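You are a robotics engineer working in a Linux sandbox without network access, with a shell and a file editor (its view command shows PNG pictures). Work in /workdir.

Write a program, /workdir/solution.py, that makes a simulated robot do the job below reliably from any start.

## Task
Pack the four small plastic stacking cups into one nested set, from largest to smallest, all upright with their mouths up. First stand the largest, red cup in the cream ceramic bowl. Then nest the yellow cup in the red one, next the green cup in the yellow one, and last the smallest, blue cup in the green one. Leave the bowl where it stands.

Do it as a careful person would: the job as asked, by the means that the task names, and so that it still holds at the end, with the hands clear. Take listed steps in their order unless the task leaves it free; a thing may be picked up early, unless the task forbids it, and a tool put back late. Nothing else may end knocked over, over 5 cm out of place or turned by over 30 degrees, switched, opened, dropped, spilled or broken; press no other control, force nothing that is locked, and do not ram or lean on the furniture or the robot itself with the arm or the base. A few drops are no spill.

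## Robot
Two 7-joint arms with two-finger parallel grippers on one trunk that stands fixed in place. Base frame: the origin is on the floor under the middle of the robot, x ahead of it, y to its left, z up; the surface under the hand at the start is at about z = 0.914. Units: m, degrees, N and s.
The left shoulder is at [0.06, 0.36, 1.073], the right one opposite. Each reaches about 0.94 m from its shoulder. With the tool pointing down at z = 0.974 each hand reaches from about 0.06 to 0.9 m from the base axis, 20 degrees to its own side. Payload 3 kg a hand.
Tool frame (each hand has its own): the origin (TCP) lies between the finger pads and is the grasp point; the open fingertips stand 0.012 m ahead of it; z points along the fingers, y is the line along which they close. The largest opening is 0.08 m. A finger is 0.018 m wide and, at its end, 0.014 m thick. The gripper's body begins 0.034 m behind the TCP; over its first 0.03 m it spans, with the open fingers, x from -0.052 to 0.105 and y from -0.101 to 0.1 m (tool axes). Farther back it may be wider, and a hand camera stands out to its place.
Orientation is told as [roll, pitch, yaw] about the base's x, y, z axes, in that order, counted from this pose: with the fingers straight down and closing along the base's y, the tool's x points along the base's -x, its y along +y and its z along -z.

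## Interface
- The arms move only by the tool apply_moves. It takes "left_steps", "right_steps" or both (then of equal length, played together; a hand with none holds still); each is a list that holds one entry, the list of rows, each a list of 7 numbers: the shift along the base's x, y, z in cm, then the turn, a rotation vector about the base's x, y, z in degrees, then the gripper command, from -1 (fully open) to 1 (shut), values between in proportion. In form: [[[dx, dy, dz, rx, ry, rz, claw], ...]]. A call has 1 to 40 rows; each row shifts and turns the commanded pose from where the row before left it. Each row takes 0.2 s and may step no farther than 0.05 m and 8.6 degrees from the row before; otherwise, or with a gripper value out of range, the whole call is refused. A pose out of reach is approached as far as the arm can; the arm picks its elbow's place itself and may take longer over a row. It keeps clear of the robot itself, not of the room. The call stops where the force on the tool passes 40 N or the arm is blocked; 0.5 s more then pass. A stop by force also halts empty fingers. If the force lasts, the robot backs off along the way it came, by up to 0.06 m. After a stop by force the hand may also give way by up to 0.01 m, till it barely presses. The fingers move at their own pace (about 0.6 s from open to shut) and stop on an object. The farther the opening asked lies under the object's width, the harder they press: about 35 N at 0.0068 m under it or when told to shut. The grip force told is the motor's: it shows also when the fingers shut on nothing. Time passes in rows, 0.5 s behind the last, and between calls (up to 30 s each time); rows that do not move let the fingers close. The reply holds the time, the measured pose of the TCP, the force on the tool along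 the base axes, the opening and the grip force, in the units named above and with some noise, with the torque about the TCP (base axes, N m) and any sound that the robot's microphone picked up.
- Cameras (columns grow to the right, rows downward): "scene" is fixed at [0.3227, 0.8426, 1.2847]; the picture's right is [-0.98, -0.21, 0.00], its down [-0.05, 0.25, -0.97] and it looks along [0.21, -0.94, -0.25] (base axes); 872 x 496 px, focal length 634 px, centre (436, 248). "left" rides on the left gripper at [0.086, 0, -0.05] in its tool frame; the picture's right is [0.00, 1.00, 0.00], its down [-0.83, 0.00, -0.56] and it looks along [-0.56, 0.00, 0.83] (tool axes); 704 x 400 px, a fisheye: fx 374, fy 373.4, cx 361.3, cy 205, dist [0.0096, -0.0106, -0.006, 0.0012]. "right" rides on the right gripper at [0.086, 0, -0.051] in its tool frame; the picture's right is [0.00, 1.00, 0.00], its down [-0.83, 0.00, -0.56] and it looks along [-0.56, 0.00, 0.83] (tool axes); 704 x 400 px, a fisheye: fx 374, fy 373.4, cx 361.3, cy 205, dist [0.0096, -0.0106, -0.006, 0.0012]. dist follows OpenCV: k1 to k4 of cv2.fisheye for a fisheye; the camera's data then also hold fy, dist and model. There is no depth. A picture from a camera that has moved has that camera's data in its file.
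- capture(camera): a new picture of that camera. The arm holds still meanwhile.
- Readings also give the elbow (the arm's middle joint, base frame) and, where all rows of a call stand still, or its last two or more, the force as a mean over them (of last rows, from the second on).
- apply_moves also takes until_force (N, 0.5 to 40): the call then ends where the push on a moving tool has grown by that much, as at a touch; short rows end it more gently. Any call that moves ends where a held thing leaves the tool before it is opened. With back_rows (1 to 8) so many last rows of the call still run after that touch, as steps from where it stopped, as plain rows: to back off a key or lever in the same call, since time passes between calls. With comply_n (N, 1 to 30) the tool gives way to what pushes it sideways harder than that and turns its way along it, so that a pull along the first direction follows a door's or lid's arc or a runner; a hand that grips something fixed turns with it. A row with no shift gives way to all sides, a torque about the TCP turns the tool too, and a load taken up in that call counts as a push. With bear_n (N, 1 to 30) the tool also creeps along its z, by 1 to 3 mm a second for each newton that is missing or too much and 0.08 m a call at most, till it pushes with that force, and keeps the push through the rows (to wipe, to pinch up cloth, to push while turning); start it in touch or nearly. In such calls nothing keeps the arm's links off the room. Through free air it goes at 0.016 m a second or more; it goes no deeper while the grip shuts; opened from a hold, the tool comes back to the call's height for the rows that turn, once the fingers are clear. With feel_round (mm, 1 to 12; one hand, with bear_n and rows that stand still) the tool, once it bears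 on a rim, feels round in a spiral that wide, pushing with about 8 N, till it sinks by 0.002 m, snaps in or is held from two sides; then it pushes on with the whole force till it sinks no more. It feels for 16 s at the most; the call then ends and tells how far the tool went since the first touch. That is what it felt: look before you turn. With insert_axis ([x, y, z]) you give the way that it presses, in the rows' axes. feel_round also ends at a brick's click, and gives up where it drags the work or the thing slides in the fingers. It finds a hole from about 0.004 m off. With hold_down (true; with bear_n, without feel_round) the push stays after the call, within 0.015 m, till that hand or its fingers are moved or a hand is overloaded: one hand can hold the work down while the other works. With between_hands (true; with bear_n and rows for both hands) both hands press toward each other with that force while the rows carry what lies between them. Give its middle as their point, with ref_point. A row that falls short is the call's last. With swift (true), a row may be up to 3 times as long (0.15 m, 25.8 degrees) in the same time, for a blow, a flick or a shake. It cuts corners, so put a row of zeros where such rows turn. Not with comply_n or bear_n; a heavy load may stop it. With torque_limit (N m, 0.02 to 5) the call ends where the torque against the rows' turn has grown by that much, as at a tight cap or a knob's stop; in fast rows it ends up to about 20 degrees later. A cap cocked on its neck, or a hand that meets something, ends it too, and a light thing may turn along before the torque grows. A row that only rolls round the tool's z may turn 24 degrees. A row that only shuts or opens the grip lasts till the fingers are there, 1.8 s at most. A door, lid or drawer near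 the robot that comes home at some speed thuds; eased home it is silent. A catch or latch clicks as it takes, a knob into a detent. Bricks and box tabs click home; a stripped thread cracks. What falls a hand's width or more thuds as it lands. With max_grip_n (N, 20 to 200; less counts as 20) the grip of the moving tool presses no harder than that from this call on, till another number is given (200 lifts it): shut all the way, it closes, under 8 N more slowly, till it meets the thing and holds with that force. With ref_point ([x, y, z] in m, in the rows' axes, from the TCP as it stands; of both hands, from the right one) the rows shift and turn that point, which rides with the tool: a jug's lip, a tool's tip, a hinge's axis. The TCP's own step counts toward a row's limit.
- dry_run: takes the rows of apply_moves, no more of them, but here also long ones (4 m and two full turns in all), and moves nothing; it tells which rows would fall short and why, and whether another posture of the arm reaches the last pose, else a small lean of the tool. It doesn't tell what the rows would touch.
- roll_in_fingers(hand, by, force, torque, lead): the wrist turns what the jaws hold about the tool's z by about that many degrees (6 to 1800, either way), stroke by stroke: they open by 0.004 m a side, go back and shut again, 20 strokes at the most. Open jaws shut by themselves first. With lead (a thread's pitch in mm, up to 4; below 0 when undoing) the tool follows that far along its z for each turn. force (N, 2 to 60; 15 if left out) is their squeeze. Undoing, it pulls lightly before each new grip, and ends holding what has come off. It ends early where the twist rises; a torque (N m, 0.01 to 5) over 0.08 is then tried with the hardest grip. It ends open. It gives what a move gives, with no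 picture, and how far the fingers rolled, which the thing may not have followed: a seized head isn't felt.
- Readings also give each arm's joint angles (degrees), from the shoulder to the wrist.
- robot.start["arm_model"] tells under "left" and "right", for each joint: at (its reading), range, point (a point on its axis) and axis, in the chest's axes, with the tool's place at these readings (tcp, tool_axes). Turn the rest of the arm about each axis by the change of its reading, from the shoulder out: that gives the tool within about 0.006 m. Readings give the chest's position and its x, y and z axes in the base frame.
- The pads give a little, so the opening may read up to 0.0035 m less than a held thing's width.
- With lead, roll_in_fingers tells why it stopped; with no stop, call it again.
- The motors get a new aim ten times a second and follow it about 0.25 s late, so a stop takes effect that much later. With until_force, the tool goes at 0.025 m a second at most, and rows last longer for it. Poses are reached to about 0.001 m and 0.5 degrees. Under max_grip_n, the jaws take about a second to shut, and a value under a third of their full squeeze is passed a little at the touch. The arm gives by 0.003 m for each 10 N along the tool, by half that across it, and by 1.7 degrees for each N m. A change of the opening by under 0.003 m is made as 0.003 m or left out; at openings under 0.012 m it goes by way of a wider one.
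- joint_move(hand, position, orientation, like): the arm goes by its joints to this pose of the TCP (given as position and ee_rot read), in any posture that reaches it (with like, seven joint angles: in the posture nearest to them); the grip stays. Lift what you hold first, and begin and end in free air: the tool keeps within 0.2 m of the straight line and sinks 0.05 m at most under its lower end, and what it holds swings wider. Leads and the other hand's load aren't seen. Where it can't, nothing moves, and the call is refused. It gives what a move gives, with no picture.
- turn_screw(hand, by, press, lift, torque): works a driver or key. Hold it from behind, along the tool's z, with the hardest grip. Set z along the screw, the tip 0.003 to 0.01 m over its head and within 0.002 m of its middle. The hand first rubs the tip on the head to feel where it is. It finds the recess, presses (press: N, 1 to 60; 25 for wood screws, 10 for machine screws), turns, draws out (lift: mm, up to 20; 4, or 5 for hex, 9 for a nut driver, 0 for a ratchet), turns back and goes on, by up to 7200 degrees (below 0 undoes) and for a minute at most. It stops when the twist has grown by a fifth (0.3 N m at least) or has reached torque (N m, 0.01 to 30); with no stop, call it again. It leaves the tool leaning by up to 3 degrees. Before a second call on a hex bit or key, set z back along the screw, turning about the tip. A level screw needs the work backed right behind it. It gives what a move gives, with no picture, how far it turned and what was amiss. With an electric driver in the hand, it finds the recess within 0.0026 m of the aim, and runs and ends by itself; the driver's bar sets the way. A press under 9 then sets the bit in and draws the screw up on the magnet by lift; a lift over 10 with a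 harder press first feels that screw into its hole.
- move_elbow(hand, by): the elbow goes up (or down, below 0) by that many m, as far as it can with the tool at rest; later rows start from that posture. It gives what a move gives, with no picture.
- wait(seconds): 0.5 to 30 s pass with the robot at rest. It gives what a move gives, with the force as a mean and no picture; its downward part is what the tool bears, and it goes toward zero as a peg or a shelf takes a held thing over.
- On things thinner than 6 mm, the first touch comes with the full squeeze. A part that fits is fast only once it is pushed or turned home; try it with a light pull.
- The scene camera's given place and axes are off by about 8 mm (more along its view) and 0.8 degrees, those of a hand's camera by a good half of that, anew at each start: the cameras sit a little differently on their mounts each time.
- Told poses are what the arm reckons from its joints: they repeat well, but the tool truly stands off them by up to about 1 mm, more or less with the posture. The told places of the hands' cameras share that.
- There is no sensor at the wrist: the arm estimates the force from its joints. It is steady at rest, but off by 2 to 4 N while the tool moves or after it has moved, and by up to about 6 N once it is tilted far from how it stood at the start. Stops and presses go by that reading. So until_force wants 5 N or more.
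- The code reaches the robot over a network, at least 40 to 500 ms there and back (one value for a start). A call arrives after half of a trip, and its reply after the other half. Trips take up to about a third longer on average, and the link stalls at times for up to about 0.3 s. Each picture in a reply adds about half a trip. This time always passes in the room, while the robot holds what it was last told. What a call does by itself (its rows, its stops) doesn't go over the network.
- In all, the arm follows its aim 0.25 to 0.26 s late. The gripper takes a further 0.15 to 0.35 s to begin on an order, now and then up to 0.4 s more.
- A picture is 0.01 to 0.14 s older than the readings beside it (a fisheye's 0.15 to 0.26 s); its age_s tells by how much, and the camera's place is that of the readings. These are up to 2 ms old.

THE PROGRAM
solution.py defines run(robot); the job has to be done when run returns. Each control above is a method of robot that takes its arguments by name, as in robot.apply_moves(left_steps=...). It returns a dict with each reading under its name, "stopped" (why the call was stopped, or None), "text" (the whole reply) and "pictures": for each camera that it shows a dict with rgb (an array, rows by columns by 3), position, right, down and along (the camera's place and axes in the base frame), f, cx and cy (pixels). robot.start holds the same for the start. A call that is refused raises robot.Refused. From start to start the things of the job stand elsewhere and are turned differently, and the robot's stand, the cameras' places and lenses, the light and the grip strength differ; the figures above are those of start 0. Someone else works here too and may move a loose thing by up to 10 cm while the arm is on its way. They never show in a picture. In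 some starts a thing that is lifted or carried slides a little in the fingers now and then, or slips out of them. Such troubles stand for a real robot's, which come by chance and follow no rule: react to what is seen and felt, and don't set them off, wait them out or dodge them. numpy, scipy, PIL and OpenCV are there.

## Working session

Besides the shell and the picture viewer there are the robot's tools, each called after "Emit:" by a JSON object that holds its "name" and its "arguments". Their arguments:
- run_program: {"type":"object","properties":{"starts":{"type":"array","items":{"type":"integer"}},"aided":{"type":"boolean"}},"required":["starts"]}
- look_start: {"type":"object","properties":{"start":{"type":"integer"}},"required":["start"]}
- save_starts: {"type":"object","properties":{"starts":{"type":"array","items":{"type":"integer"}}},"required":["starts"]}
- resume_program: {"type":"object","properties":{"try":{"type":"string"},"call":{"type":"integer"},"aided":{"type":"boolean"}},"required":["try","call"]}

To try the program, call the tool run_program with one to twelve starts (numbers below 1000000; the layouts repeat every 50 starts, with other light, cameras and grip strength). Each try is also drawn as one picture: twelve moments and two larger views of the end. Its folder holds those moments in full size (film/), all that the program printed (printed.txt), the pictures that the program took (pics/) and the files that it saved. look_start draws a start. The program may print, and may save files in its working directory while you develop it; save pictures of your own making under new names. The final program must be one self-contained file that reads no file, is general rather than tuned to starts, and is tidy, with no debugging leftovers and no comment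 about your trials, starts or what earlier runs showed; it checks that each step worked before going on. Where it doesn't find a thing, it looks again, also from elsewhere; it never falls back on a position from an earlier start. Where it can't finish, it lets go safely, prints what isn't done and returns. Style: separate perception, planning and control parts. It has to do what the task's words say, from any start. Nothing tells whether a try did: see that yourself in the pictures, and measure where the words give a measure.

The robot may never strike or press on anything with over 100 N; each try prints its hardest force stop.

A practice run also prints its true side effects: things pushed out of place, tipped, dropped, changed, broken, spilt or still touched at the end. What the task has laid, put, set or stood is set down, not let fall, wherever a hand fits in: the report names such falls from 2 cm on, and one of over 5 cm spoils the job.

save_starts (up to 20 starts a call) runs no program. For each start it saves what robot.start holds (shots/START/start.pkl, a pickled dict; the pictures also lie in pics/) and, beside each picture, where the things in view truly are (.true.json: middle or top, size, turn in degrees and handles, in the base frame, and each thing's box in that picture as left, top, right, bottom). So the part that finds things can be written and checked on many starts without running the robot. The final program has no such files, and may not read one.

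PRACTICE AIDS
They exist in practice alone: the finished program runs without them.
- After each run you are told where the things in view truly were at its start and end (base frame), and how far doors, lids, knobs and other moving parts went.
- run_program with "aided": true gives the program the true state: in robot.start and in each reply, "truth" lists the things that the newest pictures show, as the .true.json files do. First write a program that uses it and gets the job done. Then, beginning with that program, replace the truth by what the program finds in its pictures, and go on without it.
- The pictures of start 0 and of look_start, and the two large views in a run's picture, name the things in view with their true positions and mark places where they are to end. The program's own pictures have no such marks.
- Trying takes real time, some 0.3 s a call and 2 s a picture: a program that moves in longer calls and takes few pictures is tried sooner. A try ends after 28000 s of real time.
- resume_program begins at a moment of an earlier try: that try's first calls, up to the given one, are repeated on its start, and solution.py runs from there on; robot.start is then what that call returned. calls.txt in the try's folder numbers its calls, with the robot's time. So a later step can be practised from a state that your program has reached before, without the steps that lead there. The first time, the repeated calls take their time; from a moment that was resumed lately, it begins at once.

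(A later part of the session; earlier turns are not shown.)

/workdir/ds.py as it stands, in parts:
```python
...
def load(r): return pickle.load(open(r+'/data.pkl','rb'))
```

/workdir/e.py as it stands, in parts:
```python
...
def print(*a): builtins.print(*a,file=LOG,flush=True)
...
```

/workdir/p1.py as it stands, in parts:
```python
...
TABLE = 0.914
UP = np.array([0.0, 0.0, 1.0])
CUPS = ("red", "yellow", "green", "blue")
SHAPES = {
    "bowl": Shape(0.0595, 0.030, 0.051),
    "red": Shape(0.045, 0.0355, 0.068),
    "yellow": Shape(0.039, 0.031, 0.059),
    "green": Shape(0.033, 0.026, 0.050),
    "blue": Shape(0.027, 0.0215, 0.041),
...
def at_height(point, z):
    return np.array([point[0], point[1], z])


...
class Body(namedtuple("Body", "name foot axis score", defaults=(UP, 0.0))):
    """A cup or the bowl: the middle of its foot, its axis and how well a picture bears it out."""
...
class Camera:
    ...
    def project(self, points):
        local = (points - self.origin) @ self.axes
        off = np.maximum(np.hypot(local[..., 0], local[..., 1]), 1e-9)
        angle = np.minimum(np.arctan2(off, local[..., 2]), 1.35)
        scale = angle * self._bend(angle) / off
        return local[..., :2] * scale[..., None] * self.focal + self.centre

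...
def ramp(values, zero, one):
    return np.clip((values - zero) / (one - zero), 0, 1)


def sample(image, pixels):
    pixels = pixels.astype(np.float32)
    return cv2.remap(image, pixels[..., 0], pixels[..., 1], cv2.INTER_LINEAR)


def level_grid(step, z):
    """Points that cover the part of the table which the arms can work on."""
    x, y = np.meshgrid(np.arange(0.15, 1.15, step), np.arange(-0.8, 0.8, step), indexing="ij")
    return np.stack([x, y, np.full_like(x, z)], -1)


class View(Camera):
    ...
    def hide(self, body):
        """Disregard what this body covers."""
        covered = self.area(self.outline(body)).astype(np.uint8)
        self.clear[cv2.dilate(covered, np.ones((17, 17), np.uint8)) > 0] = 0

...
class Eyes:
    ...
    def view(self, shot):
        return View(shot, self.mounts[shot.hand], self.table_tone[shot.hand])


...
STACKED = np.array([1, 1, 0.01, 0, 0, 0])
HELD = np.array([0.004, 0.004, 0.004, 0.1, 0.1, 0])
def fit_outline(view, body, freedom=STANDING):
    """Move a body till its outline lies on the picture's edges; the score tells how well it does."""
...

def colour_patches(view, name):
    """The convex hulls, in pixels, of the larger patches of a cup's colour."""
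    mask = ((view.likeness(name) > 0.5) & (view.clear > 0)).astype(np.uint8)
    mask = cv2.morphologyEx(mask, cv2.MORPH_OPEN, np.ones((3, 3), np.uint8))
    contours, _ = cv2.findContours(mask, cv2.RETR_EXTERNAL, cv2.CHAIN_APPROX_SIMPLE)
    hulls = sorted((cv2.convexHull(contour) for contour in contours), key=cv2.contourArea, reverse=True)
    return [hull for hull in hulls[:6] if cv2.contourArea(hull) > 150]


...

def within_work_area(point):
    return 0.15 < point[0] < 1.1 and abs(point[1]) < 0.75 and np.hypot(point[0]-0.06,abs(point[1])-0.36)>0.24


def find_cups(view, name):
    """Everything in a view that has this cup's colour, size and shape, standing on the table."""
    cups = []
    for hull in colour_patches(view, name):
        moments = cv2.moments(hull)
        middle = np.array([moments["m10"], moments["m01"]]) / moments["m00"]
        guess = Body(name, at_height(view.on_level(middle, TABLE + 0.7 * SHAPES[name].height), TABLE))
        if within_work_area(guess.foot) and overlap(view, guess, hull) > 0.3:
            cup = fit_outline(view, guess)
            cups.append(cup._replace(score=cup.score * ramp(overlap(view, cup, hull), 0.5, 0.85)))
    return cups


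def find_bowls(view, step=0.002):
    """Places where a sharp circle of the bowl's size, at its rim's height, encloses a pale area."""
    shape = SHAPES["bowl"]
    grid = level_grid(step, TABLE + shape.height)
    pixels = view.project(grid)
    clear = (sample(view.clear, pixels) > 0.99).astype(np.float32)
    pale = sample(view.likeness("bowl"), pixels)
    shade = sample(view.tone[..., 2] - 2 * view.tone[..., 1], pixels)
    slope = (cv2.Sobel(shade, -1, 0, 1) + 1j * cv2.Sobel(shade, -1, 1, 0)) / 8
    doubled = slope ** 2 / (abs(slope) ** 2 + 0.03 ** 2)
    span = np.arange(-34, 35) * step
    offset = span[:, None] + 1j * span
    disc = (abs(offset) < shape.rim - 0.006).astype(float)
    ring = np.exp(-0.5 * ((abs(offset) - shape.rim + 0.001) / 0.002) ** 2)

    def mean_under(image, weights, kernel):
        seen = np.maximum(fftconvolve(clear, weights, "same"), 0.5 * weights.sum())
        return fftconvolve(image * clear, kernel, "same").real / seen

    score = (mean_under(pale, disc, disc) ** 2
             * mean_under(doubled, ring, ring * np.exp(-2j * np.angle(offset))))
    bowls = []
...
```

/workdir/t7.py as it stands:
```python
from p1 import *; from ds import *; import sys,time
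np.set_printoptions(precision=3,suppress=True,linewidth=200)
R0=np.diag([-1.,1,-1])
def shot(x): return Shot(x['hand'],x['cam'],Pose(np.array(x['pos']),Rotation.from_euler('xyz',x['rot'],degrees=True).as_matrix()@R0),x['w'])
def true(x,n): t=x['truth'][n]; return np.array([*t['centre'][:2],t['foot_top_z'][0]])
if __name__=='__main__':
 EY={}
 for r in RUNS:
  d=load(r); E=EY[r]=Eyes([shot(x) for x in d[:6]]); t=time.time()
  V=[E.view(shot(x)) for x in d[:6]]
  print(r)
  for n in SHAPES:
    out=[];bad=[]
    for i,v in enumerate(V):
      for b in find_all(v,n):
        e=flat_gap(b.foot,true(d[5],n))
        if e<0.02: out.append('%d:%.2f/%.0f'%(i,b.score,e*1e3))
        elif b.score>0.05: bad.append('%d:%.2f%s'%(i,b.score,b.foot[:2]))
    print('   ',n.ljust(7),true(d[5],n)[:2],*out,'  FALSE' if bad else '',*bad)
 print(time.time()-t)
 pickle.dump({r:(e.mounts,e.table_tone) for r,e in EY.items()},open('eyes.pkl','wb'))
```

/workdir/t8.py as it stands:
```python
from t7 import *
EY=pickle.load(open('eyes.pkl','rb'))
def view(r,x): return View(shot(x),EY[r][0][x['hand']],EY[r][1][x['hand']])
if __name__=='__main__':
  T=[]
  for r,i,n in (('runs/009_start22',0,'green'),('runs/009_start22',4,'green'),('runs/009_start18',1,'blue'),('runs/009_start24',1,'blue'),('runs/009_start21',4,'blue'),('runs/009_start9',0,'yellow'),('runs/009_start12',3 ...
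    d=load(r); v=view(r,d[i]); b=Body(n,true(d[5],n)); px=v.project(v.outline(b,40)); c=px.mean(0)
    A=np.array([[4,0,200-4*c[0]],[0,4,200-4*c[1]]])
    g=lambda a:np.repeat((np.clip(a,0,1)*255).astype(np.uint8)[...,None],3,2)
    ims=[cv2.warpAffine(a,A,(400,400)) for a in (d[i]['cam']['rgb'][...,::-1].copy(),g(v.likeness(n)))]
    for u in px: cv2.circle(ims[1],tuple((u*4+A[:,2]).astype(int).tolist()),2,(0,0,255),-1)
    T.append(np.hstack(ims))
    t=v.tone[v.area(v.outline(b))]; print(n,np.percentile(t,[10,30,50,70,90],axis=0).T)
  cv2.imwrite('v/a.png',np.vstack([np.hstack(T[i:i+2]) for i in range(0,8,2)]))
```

```bash
cd /workdir && python3 - <<'EOF'
s=open('p1.py').read()
i=s.index('def colour_patches'); 
s=s[:i]+'''def within_work_area(point):
    return (0.15 < point[0] < 1.1 and abs(point[1]) < 0.75
            and np.hypot(point[0]-0.06,abs(point[1])-0.36)>0.24)


def find_mouths(view, name, level, step=0.002):
    """Things that may be this one, upright with the foot at this level: a round edge round its colour."""
    shape = SHAPES[name]
    grid = level_grid(step, level + shape.height)
    pixels = view.project(grid)
    clear = (sample(view.clear, pixels) > 0.99).astype(np.float32)
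    likeness = view.likeness(name)
    shade = sample(view.tone[..., 2] - 2 * view.tone[..., 1] if name == "bowl" else likeness, pixels)
    slope = (cv2.Sobel(shade, -1, 0, 1) + 1j * cv2.Sobel(shade, -1, 1, 0)) / 8
    span = np.arange(-34, 35) * step
    offset = span[:, None] + 1j * span
    disc = (abs(offset) < 0.9 * shape.rim).astype(float)
    ring = np.exp(-0.5 * ((abs(offset) - shape.rim + 0.001) / step) ** 2)

    def mean_under(image, kernel):
        seen = np.maximum(fftconvolve(clear, abs(kernel), "same"), 0.5 * abs(kernel).sum())
        return fftconvolve(image * clear, kernel, "same").real / seen

    coloured = mean_under(sample(likeness, pixels), disc)
    circular = mean_under(slope ** 2 / (abs(slope) ** 2 + 0.03 ** 2), ring * np.exp(-2j * np.angle(offset)))
    score, bodies = coloured ** 2 * circular, []
    for _ in range(3):
        peak = np.unravel_index(score.argmax(), score.shape)
        if score[peak] > 0.1 and within_work_area(grid[peak]):
            body = fit_outline(view, Body(name, at_height(grid[peak], level)))
            bodies.append(body._replace(score=body.score * ramp(score[peak], 0.05, 0.4)))
        score[np.linalg.norm(grid - grid[peak], axis=-1) < 2 * shape.rim] = 0
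    return bodies


def find_all(view, name):
    return find_mouths(view, name, TABLE)
'''
open('p2.py','w').write(s)
EOF
sed -i 's/from p1 import/from p2 import/' t7.py; python3 t7.py | cut -c1-200
```

```text
runs/008_start13
    bowl    [0.813 0.04 ] 0:1.00/3 1:1.00/2 2:0.88/0 3:1.00/3 4:0.90/0 5:0.99/2   FALSE 0:0.17[0.388 0.408] 0:0.28[ 0.847 -0.598] 1:0.51[ 0.801 -0.633] 1:0.20[ 0.548 -0.159] 2:0.40[ 0.221 -0.126] 4:0.
    red     [0.633 0.067] 0:1.00/2 1:0.94/5 2:0.67/3 3:0.91/4 4:0.94/1 5:0.99/3 
    yellow  [ 0.58  -0.284] 0:0.93/2 1:0.95/1 2:1.00/4 3:1.00/2 5:0.99/1 
    green   [ 0.929 -0.106] 0:0.94/3 3:1.00/2   FALSE 0:0.12[ 0.881 -0.097]
    blue    [ 0.938 -0.328] 1:0.66/7 3:0.69/4 
runs/008_start19
    bowl    [0.507 0.008] 0:0.66/5 2:0.91/1 3:0.98/2 4:1.00/2 5:0.98/2   FALSE 0:0.20[ 0.623 -0.004] 1:0.26[ 0.639 -0.055] 1:0.12[ 0.598 -0.538] 2:0.25[0.62  0.007] 3:0.43[0.22  0.127] 4:0.18[ 0.844 -
    red     [0.748 0.318] 0:1.00/1 2:0.95/2 3:0.78/10 4:1.00/1 
    yellow  [ 0.595 -0.367] 1:0.57/2 5:0.98/3 
    green   [0.963 0.154] 0:0.96/4 1:1.00/4 2:1.00/2 
    blue    [ 0.775 -0.139] 0:0.67/3 1:0.65/1 2:0.57/4 3:0.64/2 4:0.89/5 5:0.79/1 
runs/008_start20
    bowl    [0.42  0.033] 0:0.74/2 2:0.99/4 3:0.98/3   FALSE 0:0.15[ 0.512 -0.059] 0:0.11[ 0.378 -0.069] 1:0.39[ 0.518 -0.381] 1:0.19[0.576 0.065] 1:0.20[ 0.635 -0.512] 3:0.41[0.268 0.082] 4:0.16[ 0.7
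    red     [0.341 0.188] 2:0.98/1 
    yellow  [ 0.433 -0.266] 2:1.00/1 3:0.99/3 4:1.00/2 5:1.00/3   FALSE 0:0.24[ 0.422 -0.233]
    green   [0.572 0.205] 0:0.75/2 1:0.93/3 2:0.98/2 3:1.00/3 4:0.91/2 5:1.00/4   FALSE 1:0.68[ 0.921 -0.716] 1:0.37[ 1.068 -0.711] 5:0.17[ 0.817 -0.557] 5:0.06[ 0.825 -0.623]
    blue    [0.722 0.135] 0:0.59/7 1:0.59/5 2:0.67/2 3:0.77/5 4:0.79/1 5:0.92/4 
runs/009_start12
    bowl    [0.444 0.055] 1:0.64/2 2:1.00/3 3:0.99/6 5:1.00/3   FALSE 0:0.16[ 0.517 -0.057] 1:0.26[ 1.11 -0.45] 1:0.25[ 0.492 -0.459] 3:0.46[0.223 0.128] 4:0.14[0.789 0.432] 4:0.18[ 0.769 -0.032] 4:0.
    red     [0.444 0.186] 1:0.85/3 2:1.00/4 3:0.62/6 4:0.98/3 5:0.89/3 
    yellow  [ 0.661 -0.215] 0:0.94/3 1:0.94/4 2:1.00/4 3:0.95/1 5:1.00/1   FALSE 1:0.06[ 1.031 -0.171] 4:0.09[ 0.684 -0.168]
    green   [0.646 0.206] 0:0.84/1 1:0.96/1 2:0.89/2 3:1.00/2 4:0.98/1 5:0.97/2   FALSE 1:0.68[ 0.927 -0.687] 1:0.51[ 0.981 -0.702] 5:0.14[ 0.818 -0.563]
    blue    [ 0.856 -0.053] 0:0.60/6 1:0.60/1 2:0.41/9 3:0.59/4 4:0.67/5 5:0.13/4 
runs/009_start14
    bowl    [0.38  0.097] 0:0.60/2 2:1.00/3   FALSE 0:0.43[0.392 0.406] 0:0.15[ 0.396 -0.083] 1:0.12[ 0.65  -0.518] 1:0.15[0.645 0.02 ] 1:0.11[ 0.951 -0.018] 3:0.25[0.221 0.127] 3:0.09[ 0.717 -0.098] 
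    red     [0.488 0.382] 0:0.99/2 4:1.00/2 5:0.07/10 
    yellow  [ 0.441 -0.303] 0:0.12/16 2:1.00/5 3:0.97/2 5:1.00/4   FALSE 2:0.08[ 0.465 -0.249] 4:0.25[ 0.475 -0.26 ]
    green   [0.795 0.182] 0:1.00/3 1:0.98/2 2:0.86/1 3:1.00/4 4:0.97/1 5:0.98/3   FALSE 1:0.16[ 1.009 -0.617] 3:0.12[0.79  0.124] 5:0.16[ 0.818 -0.564]
    blue    [ 0.73  -0.007] 0:0.68/3 1:0.69/0 2:0.66/3 3:0.90/2 4:0.77/2 5:0.70/1 
runs/009_start15
    bowl    [ 0.668 -0.011] 0:1.00/1 1:1.00/2 2:0.52/1 3:1.00/2 4:0.78/0 5:1.00/2   FALSE 0:0.20[ 0.505 -0.159] 1:0.19[ 0.506 -0.561] 2:0.32[ 0.213 -0.137] 3:0.38[0.219 0.126] 4:0.16[0.719 0.404] 4:0.
    red     [0.514 0.246] 0:0.98/1 2:0.99/1 3:0.98/6 4:1.00/2 5:0.99/6 
    yellow  [ 0.502 -0.372] 1:0.53/2 5:1.00/4   FALSE 2:0.05[ 0.524 -0.305]
    green   [0.696 0.189] 0:0.82/1 1:0.98/1 2:0.84/0 3:1.00/1 4:1.00/0 5:1.00/3 
    blue    [ 0.763 -0.336] 0:0.81/6 1:0.65/2 2:0.93/11 3:0.82/3 5:1.00/2 
runs/009_start16
    bowl    [0.418 0.111] 0:0.50/3 2:1.00/3 3:0.35/1 4:0.65/2 5:1.00/0   FALSE 1:0.29[0.972 0.038] 1:0.17[0.555 0.078] 1:0.14[ 0.674 -0.42 ] 2:0.27[ 0.217 -0.15 ] 3:0.25[ 0.706 -0.103] 4:0.34[ 0.852 -
    red     [0.418 0.373] 0:0.99/1 2:0.39/3 4:0.96/6   FALSE 3:0.12[0.428 0.274] 5:0.23[0.446 0.336]
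    yellow  [ 0.667 -0.199] 0:0.83/4 1:0.94/1 2:0.95/3 3:0.94/1 5:0.98/1   FALSE 0:0.08[ 0.614 -0.13 ] 1:0.06[ 1.152 -0.126] 4:0.19[ 0.68  -0.168]
    green   [0.607 0.269] 0:0.91/0 1:0.74/4 2:1.00/2 3:1.00/4 4:1.00/2   FALSE 1:0.73[ 0.984 -0.666] 3:0.07[0.616 0.215] 3:0.05[ 0.969 -0.405] 5:0.26[ 0.86  -0.603] 5:0.11[0.627 0.225]
    blue    [ 0.786 -0.122] 0:0.62/3 1:0.62/1 2:0.67/4 3:0.83/0 4:0.86/5 5:0.77/0 
runs/009_start17
    bowl    [ 0.799 -0.017] 0:1.00/1 1:1.00/0 2:0.88/1 3:1.00/2 4:0.55/3 5:0.97/2   FALSE 0:0.48[ 0.8   -0.585] 1:0.28[ 0.92  -0.478] 1:0.11[ 1.059 -0.493] 2:0.20[ 0.623 -0.034] 3:0.55[0.273 0.076] 4:
    red     [0.543 0.039] 0:0.99/0 1:1.00/2 2:0.99/3 3:0.99/3 4:0.90/2 5:1.00/1 
    yellow  [ 0.544 -0.335] 0:1.00/3 1:0.55/1 2:0.51/6 3:1.00/2 5:0.93/2 
    green   [0.872 0.162] 0:1.00/2 1:1.00/3 2:0.95/2 5:0.77/3 
    blue    [ 0.891 -0.428] 0:0.84/5 1:0.64/8 
runs/009_start18
    bowl    [ 0.558 -0.008] 0:0.74/2 1:0.81/2 2:0.89/2 3:0.90/2 4:0.98/1 5:1.00/1   FALSE 0:0.13[0.546 0.385] 0:0.15[ 0.836 -0.522] 1:0.32[ 0.54  -0.403] 1:0.26[0.375 0.252] 2:0.22[0.704 0.019] 3:0.36
    red     [0.74  0.361] 0:0.94/2 1:0.99/5 2:0.43/3 4:1.00/2 
    yellow  [ 0.699 -0.189] 0:0.98/3 1:0.94/3 2:1.00/4 3:0.94/1 5:1.00/1   FALSE 4:0.09[ 0.718 -0.136]
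    green   [0.88 0.16] 0:1.00/1 2:0.91/1 5:0.94/3 
    blue    [ 0.803 -0.119] 0:0.53/6 1:0.53/2 2:0.70/7 3:0.55/5 4:0.64/4 5:0.74/0 
runs/009_start21
    bowl    [ 0.58  -0.049] 0:0.59/2 1:0.80/1 2:0.95/2 3:1.00/2 4:1.00/2 5:1.00/2   FALSE 0:0.33[ 0.772 -0.38 ] 0:0.09[0.556 0.369] 1:0.13[ 0.759 -0.435] 1:0.08[ 1.014 -0.449] 2:0.81[ 0.797 -0.369] 3:
    red     [0.567 0.134] 0:1.00/1 2:1.00/2 3:0.94/3 4:1.00/2 5:0.95/2   FALSE 1:0.12[0.547 0.082]
    yellow  [ 0.747 -0.258] 0:0.91/6 1:0.95/2 2:1.00/6 3:0.93/2 5:0.69/1 
    green   [0.786 0.329] 0:0.77/2 2:0.75/2 3:0.94/3 4:1.00/3   FALSE 3:0.07[0.783 0.269]
    blue    [ 0.794 -0.032] 0:0.64/7 1:0.57/3 2:0.52/5 3:0.78/0 4:0.52/4 5:0.71/1 
runs/009_start22
    bowl    [ 0.595 -0.087] 0:0.97/2 1:0.49/1 2:0.98/1 3:0.89/1 4:1.00/0 5:0.99/0   FALSE 0:0.22[0.547 0.271] 0:0.23[ 0.804 -0.544] 1:0.26[ 0.547 -0.596] 2:0.28[0.702 0.02 ] 3:0.35[0.266 0.084] 4:0.13
    red     [0.549 0.069] 0:1.00/1 1:0.98/3 2:0.98/2 3:0.92/4 4:0.94/3 5:1.00/4 
    yellow  [ 0.559 -0.314] 0:0.69/3 1:0.65/3 2:1.00/6 3:0.98/2 5:0.99/2   FALSE 2:0.07[ 0.553 -0.246]
    green   [ 0.832 -0.077] 0:0.94/4 1:0.92/1 2:0.42/5 3:0.91/1 4:0.91/2 5:0.90/2 
    blue    [ 0.749 -0.165] 0:0.70/4 1:0.61/3 2:0.54/6 3:0.65/2 4:0.44/7 5:0.88/2 
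runs/009_start23
    bowl    [0.539 0.137] 0:0.71/2 1:1.00/1 2:1.00/1 3:1.00/4 4:0.99/2 5:1.00/2   FALSE 0:0.17[ 0.624 -0.058] 0:0.12[0.614 0.419] 1:0.40[0.409 0.094] 2:0.40[ 0.215 -0.132] 3:0.23[0.22 0.13] 4:0.31[ 0.
    red     [0.406 0.357] 2:1.00/1 4:1.00/3 5:0.89/11   FALSE 3:0.28[0.422 0.268] 5:0.18[0.459 0.294]
    yellow  [ 0.523 -0.359] 1:0.71/3 2:0.41/7 5:0.98/4 
    green   [0.688 0.194] 0:0.78/1 1:0.95/3 2:0.91/2 3:1.00/4 4:1.00/1 5:1.00/3   FALSE 5:0.07[ 0.867 -0.641]
    blue    [ 0.837 -0.164] 0:0.64/7 1:0.67/8 3:0.64/4 5:0.19/2   FALSE 4:0.08[ 0.823 -0.133]
runs/009_start24
    bowl    [0.546 0.006] 0:0.73/2 1:1.00/1 2:0.82/3 3:0.86/0 4:0.99/2 5:0.99/0   FALSE 0:0.15[0.55  0.353] 0:0.07[0.427 0.521] 1:0.46[ 0.785 -0.597] 1:0.19[0.357 0.15 ] 2:0.26[ 0.226 -0.118] 3:0.43[0
    red     [0.663 0.298] 0:0.99/2 1:0.98/8 2:0.98/1 3:0.94/9 4:1.00/1   FALSE 1:0.12[0.617 0.24 ]
    yellow  [ 0.73 -0.3 ] 0:0.84/3 1:0.93/2 2:0.95/3 3:0.85/3 5:0.63/2 
    green   [ 0.789 -0.082] 0:1.00/1 1:0.90/4 2:1.00/3 3:0.94/2 4:0.97/2 5:0.97/1 
    blue    [ 0.935 -0.363] 0:0.47/6 1:0.67/6 3:0.67/4 
runs/009_start5
    bowl    [ 0.772 -0.085] 0:0.97/2 1:0.99/2 2:0.97/2 3:0.99/1 4:0.67/2 5:0.70/2   FALSE 0:0.29[ 0.54  -0.221] 0:0.29[0.538 0.288] 1:0.34[ 0.548 -0.612] 2:0.31[ 0.264 -0.082] 4:0.15[0.73  0.416] 5:0.
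    red     [ 0.594 -0.118] 0:0.93/1 1:1.00/2 2:1.00/5 3:1.00/2 4:0.99/2 5:0.98/1 
    yellow  [ 0.646 -0.531] 0:0.62/3 1:0.99/2 5:0.98/4 
    green   [0.761 0.148] 0:0.95/2 1:0.99/3 2:0.89/2 3:1.00/3 4:1.00/1 5:0.98/2   FALSE 1:0.07[0.726 0.103]
    blue    [ 0.904 -0.238] 1:0.64/5 3:0.61/2 
runs/009_start9
    bowl    [0.423 0.051] 2:0.88/3 3:0.98/1 5:0.54/2   FALSE 0:0.18[ 0.597 -0.068] 0:0.09[0.587 0.403] 1:0.32[ 0.558 -0.434] 1:0.12[ 0.658 -0.541] 1:0.13[0.441 0.025] 2:0.43[ 0.213 -0.125] 3:0.40[0.26
    red     [0.575 0.075] 0:0.96/1 1:0.95/3 2:0.74/2 3:1.00/4 4:1.00/3 5:1.00/4 
    yellow  [ 0.663 -0.293] 0:0.42/16 1:0.86/1 2:0.99/6 3:1.00/3 5:1.00/2 
    green   [0.691 0.267] 0:0.77/1 1:0.98/4 2:1.00/1 3:1.00/3 4:1.00/1   FALSE 3:0.06[0.694 0.214]
    blue    [ 0.768 -0.124] 0:0.67/5 1:0.65/3 2:0.64/4 3:0.69/2 4:0.83/3 5:0.77/1 
4.071743488311768
```

```bash
cd /workdir && sed -i 's/from p2 import/from p1 import/' t7.py; cat > t10.py <<'EOF'
from t8 import *
np.set_printoptions(precision=1,suppress=True,linewidth=200)
rng=np.random.default_rng(0); OUT={}
ORD=['bowl',*CUPS]
def rec(k,r,b,t): 
    OUT.setdefault(k,[]).append((r,np.r_[(b.foot-t)*1e3,(b.mouth-t-UP*SHAPES[b.name].height)[:2]*1e3,b.tilt,b.score*100]))
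for r in RUNS:
  d=load(r)
  for x in d[6:]:
    k,n=x['tag'].split(); v=view(r,x); t=true(x,n); j=np.r_[rng.normal(0,0.003,2),0]
    if k in('hover','close','in'): rec(k+' '+n,r,fit_outline(v,Body(n,t+j)),t)
    if k in('lifted','short','over'):
        h=fit_outline(v,Body(n,t+j/3),HELD); rec('held '+k+' '+n,r,h,t)
        if k!='lifted':
            m=ORD[ORD.index(n)-1]; v.hide(h); rec('target '+k+' '+m,r,fit_outline(v,Body(m,true(x,m)+j)),true(x,m))
    if k=='after': rec('after '+n,r,fit_outline(v,Body(n,t+j),STACKED),t)
for k in sorted(OUT):
    a=np.array([o[1] for o in OUT[k]]); w=np.argmin(a[:,-1]); print(k.ljust(20),'med',np.median(a,0),'max',abs(a[:,:-1]).max(0),'scores',np.sort(a[:,-1])[:4].round(),OUT[k][w][0][5:])
EOF
python3 t10.py
```

```text
after blue           med [  1.2  -0.2   3.7   1.2  -0.2   0.  100. ] max [3.  2.2 5.9 3.  2.2 0. ] scores [100. 100. 100. 100.] 008_start13
after green          med [ -0.2  -0.3   3.3  -0.2  -0.3   0.  100. ] max [1.8 1.7 5.  1.8 1.7 0. ] scores [ 99.  99. 100. 100.] 008_start19
after red            med [ -0.8   0.1  -0.3  -0.8   0.1   0.  100. ] max [1.9 1.8 4.6 1.9 1.8 0. ] scores [100. 100. 100. 100.] 008_start13
after yellow         med [ -0.1  -1.    1.1  -0.1  -1.    0.  100. ] max [2.7 2.6 4.1 2.7 2.6 0. ] scores [100. 100. 100. 100.] 008_start13
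close blue           med [-0.9 -1.   0.  -0.9 -1.   0.  92.4] max [2.5 2.8 0.  2.5 2.8 0. ] scores [83. 86. 86. 89.] 008_start20
close green          med [ -0.7   0.1   0.   -0.7   0.1   0.  100. ] max [ 9.5 12.6  0.   9.5 12.6  0. ] scores [52. 69. 77. 87.] 009_start14
close red            med [-0.5 -0.4  0.  -0.5 -0.4  0.  97.1] max [4.3 2.2 0.  4.3 2.2 0. ] scores [90. 93. 94. 96.] 009_start21
close yellow         med [ -1.   -0.9   0.   -1.   -0.9   0.  100. ] max [2.8 7.6 0.  2.8 7.6 0. ] scores [85. 89. 90. 97.] 008_start20
held lifted blue     med [-2.8 -1.3  0.4 -1.2 -1.2  2.9 79.2] max [19.3  9.2 38.6 17.6  5.  74.6] scores [62. 62. 67. 71.] 009_start12
held lifted green    med [-1.1 -0.4  1.  -0.7 -0.6  0.7 91.7] max [2.9 1.4 3.6 2.1 1.5 1.9] scores [71. 83. 85. 85.] 008_start19
held lifted red      med [ -0.7  -0.6   0.2  -0.7  -0.7   0.3 100. ] max [2.4 2.  2.3 2.7 2.2 0.7] scores [ 98. 100. 100. 100.] 009_start12
held lifted yellow   med [-1.7 -0.9  0.4 -1.4 -0.7  0.7 97.9] max [2.9 2.9 2.2 2.4 2.6 1.1] scores [94. 94. 94. 96.] 009_start14
held over blue       med [-1.3 -1.5 -1.1 -1.1 -1.8  1.2 83.3] max [ 3.5  6.4 11.   3.9  5.4  4.1] scores [67. 75. 75. 77.] 009_start5
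held over green      med [-1.3  0.1  0.5 -0.8  0.3  0.7 89.6] max [3.8 1.9 3.6 1.9 1.6 4.4] scores [81. 81. 81. 81.] 008_start19
held over red        med [-0.7 -0.1  0.7 -0.9 -0.2  0.6 98. ] max [2.3 2.3 2.1 2.6 2.3 1.1] scores [92. 96. 96. 98.] 009_start23
held over yellow     med [ -0.2  -1.    0.2  -0.3  -1.3   0.4 100. ] max [2.3 2.5 2.8 1.9 2.6 0.6] scores [90. 94. 96. 96.] 009_start9
held short blue      med [-1.5 -2.3 -1.4 -0.9 -1.   4.4 77.1] max [19.5 19.1 35.8 11.6  9.9 14.6] scores [64. 65. 69. 73.] 009_start15
held short green     med [-0.8  0.1  1.8 -0.4 -0.6  1.  87.5] max [3.3 1.3 5.5 2.  1.8 3.9] scores [75. 77. 81. 85.] 008_start19
held short red       med [-0.6 -0.1  0.1 -1.  -0.6  0.5 79.6] max [1.9 1.6 1.8 1.9 1.7 1.1] scores [71. 71. 76. 76.] 008_start20
held short yellow    med [ -0.9  -1.7  -0.1  -0.2  -1.1   0.7 100. ] max [2.6 2.8 2.6 2.3 2.7 1.9] scores [94. 94. 94. 94.] 009_start14
hover blue           med [ -0.2  -0.6   0.   -0.2  -0.6   0.  100. ] max [2.1 2.9 0.  2.1 2.9 0. ] scores [100. 100. 100. 100.] 008_start13
hover green          med [ -0.3   0.3   0.   -0.3   0.3   0.  100. ] max [1.5 1.3 0.  1.5 1.3 0. ] scores [ 69. 100. 100. 100.] 009_start5
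hover red            med [ -0.2  -0.3   0.   -0.2  -0.3   0.  100. ] max [9.8 6.2 0.  9.8 6.2 0. ] scores [ 90.  96.  97. 100.] 008_start13
hover yellow         med [ -0.2  -1.    0.   -0.2  -1.    0.  100. ] max [ 2.2 10.7  0.   2.2 10.7  0. ] scores [  4. 100. 100. 100.] 009_start15
in blue              med [-1.5 -1.   0.  -1.5 -1.   0.  92.7] max [3.2 2.9 0.  3.2 2.9 0. ] scores [77. 81. 83. 85.] 008_start13
in green             med [-0.8 -0.1  0.  -0.8 -0.1  0.  98.3] max [1.9 1.8 0.  1.9 1.8 0. ] scores [69. 90. 92. 95.] 009_start14
in red               med [ -0.5  -0.5   0.   -0.5  -0.5   0.  100. ] max [2.  2.5 0.  2.  2.5 0. ] scores [91. 97. 97. 98.] 009_start21
in yellow            med [ -1.3  -1.    0.   -1.3  -1.    0.  100. ] max [2.2 2.7 0.  2.2 2.7 0. ] scores [93. 98. 98. 98.] 008_start13
target over bowl     med [ 0.2 -0.5  0.   0.2 -0.5  0.  88.7] max [2.8 2.  0.  2.8 2.  0. ] scores [78. 84. 85. 85.] 009_start5
target over green    med [ 0.5 -0.5  0.   0.5 -0.5  0.  86. ] max [2.8 2.  0.  2.8 2.  0. ] scores [64. 64. 68. 68.] 009_start9
target over red      med [-0.6 -1.   0.  -0.6 -1.   0.  78.4] max [2.  2.6 0.  2.  2.6 0. ] scores [69. 70. 72. 73.] 009_start21
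target over yellow   med [-0.  -0.3  0.  -0.  -0.3  0.  85.5] max [2.1 2.2 0.  2.1 2.2 0. ] scores [ 0. 33. 78. 80.] 008_start19
target short bowl    med [-0.4  0.6  0.  -0.4  0.6  0.  81.4] max [2.1 2.  0.  2.1 2.  0. ] scores [66. 77. 77. 78.] 009_start17
target short green   med [ 0.3 -0.6  0.   0.3 -0.6  0.  99. ] max [2.9 2.1 0.  2.9 2.1 0. ] scores [62. 68. 78. 80.] 009_start18
target short red     med [ -0.3  -1.    0.   -0.3  -1.    0.  100. ] max [2.  2.2 0.  2.  2.2 0. ] scores [96. 96. 97. 97.] 009_start9
target short yellow  med [-0.5 -0.6  0.  -0.5 -0.6  0.  98.9] max [3.2 1.4 0.  3.2 1.4 0. ] scores [84. 97. 98. 98.] 009_start5
```

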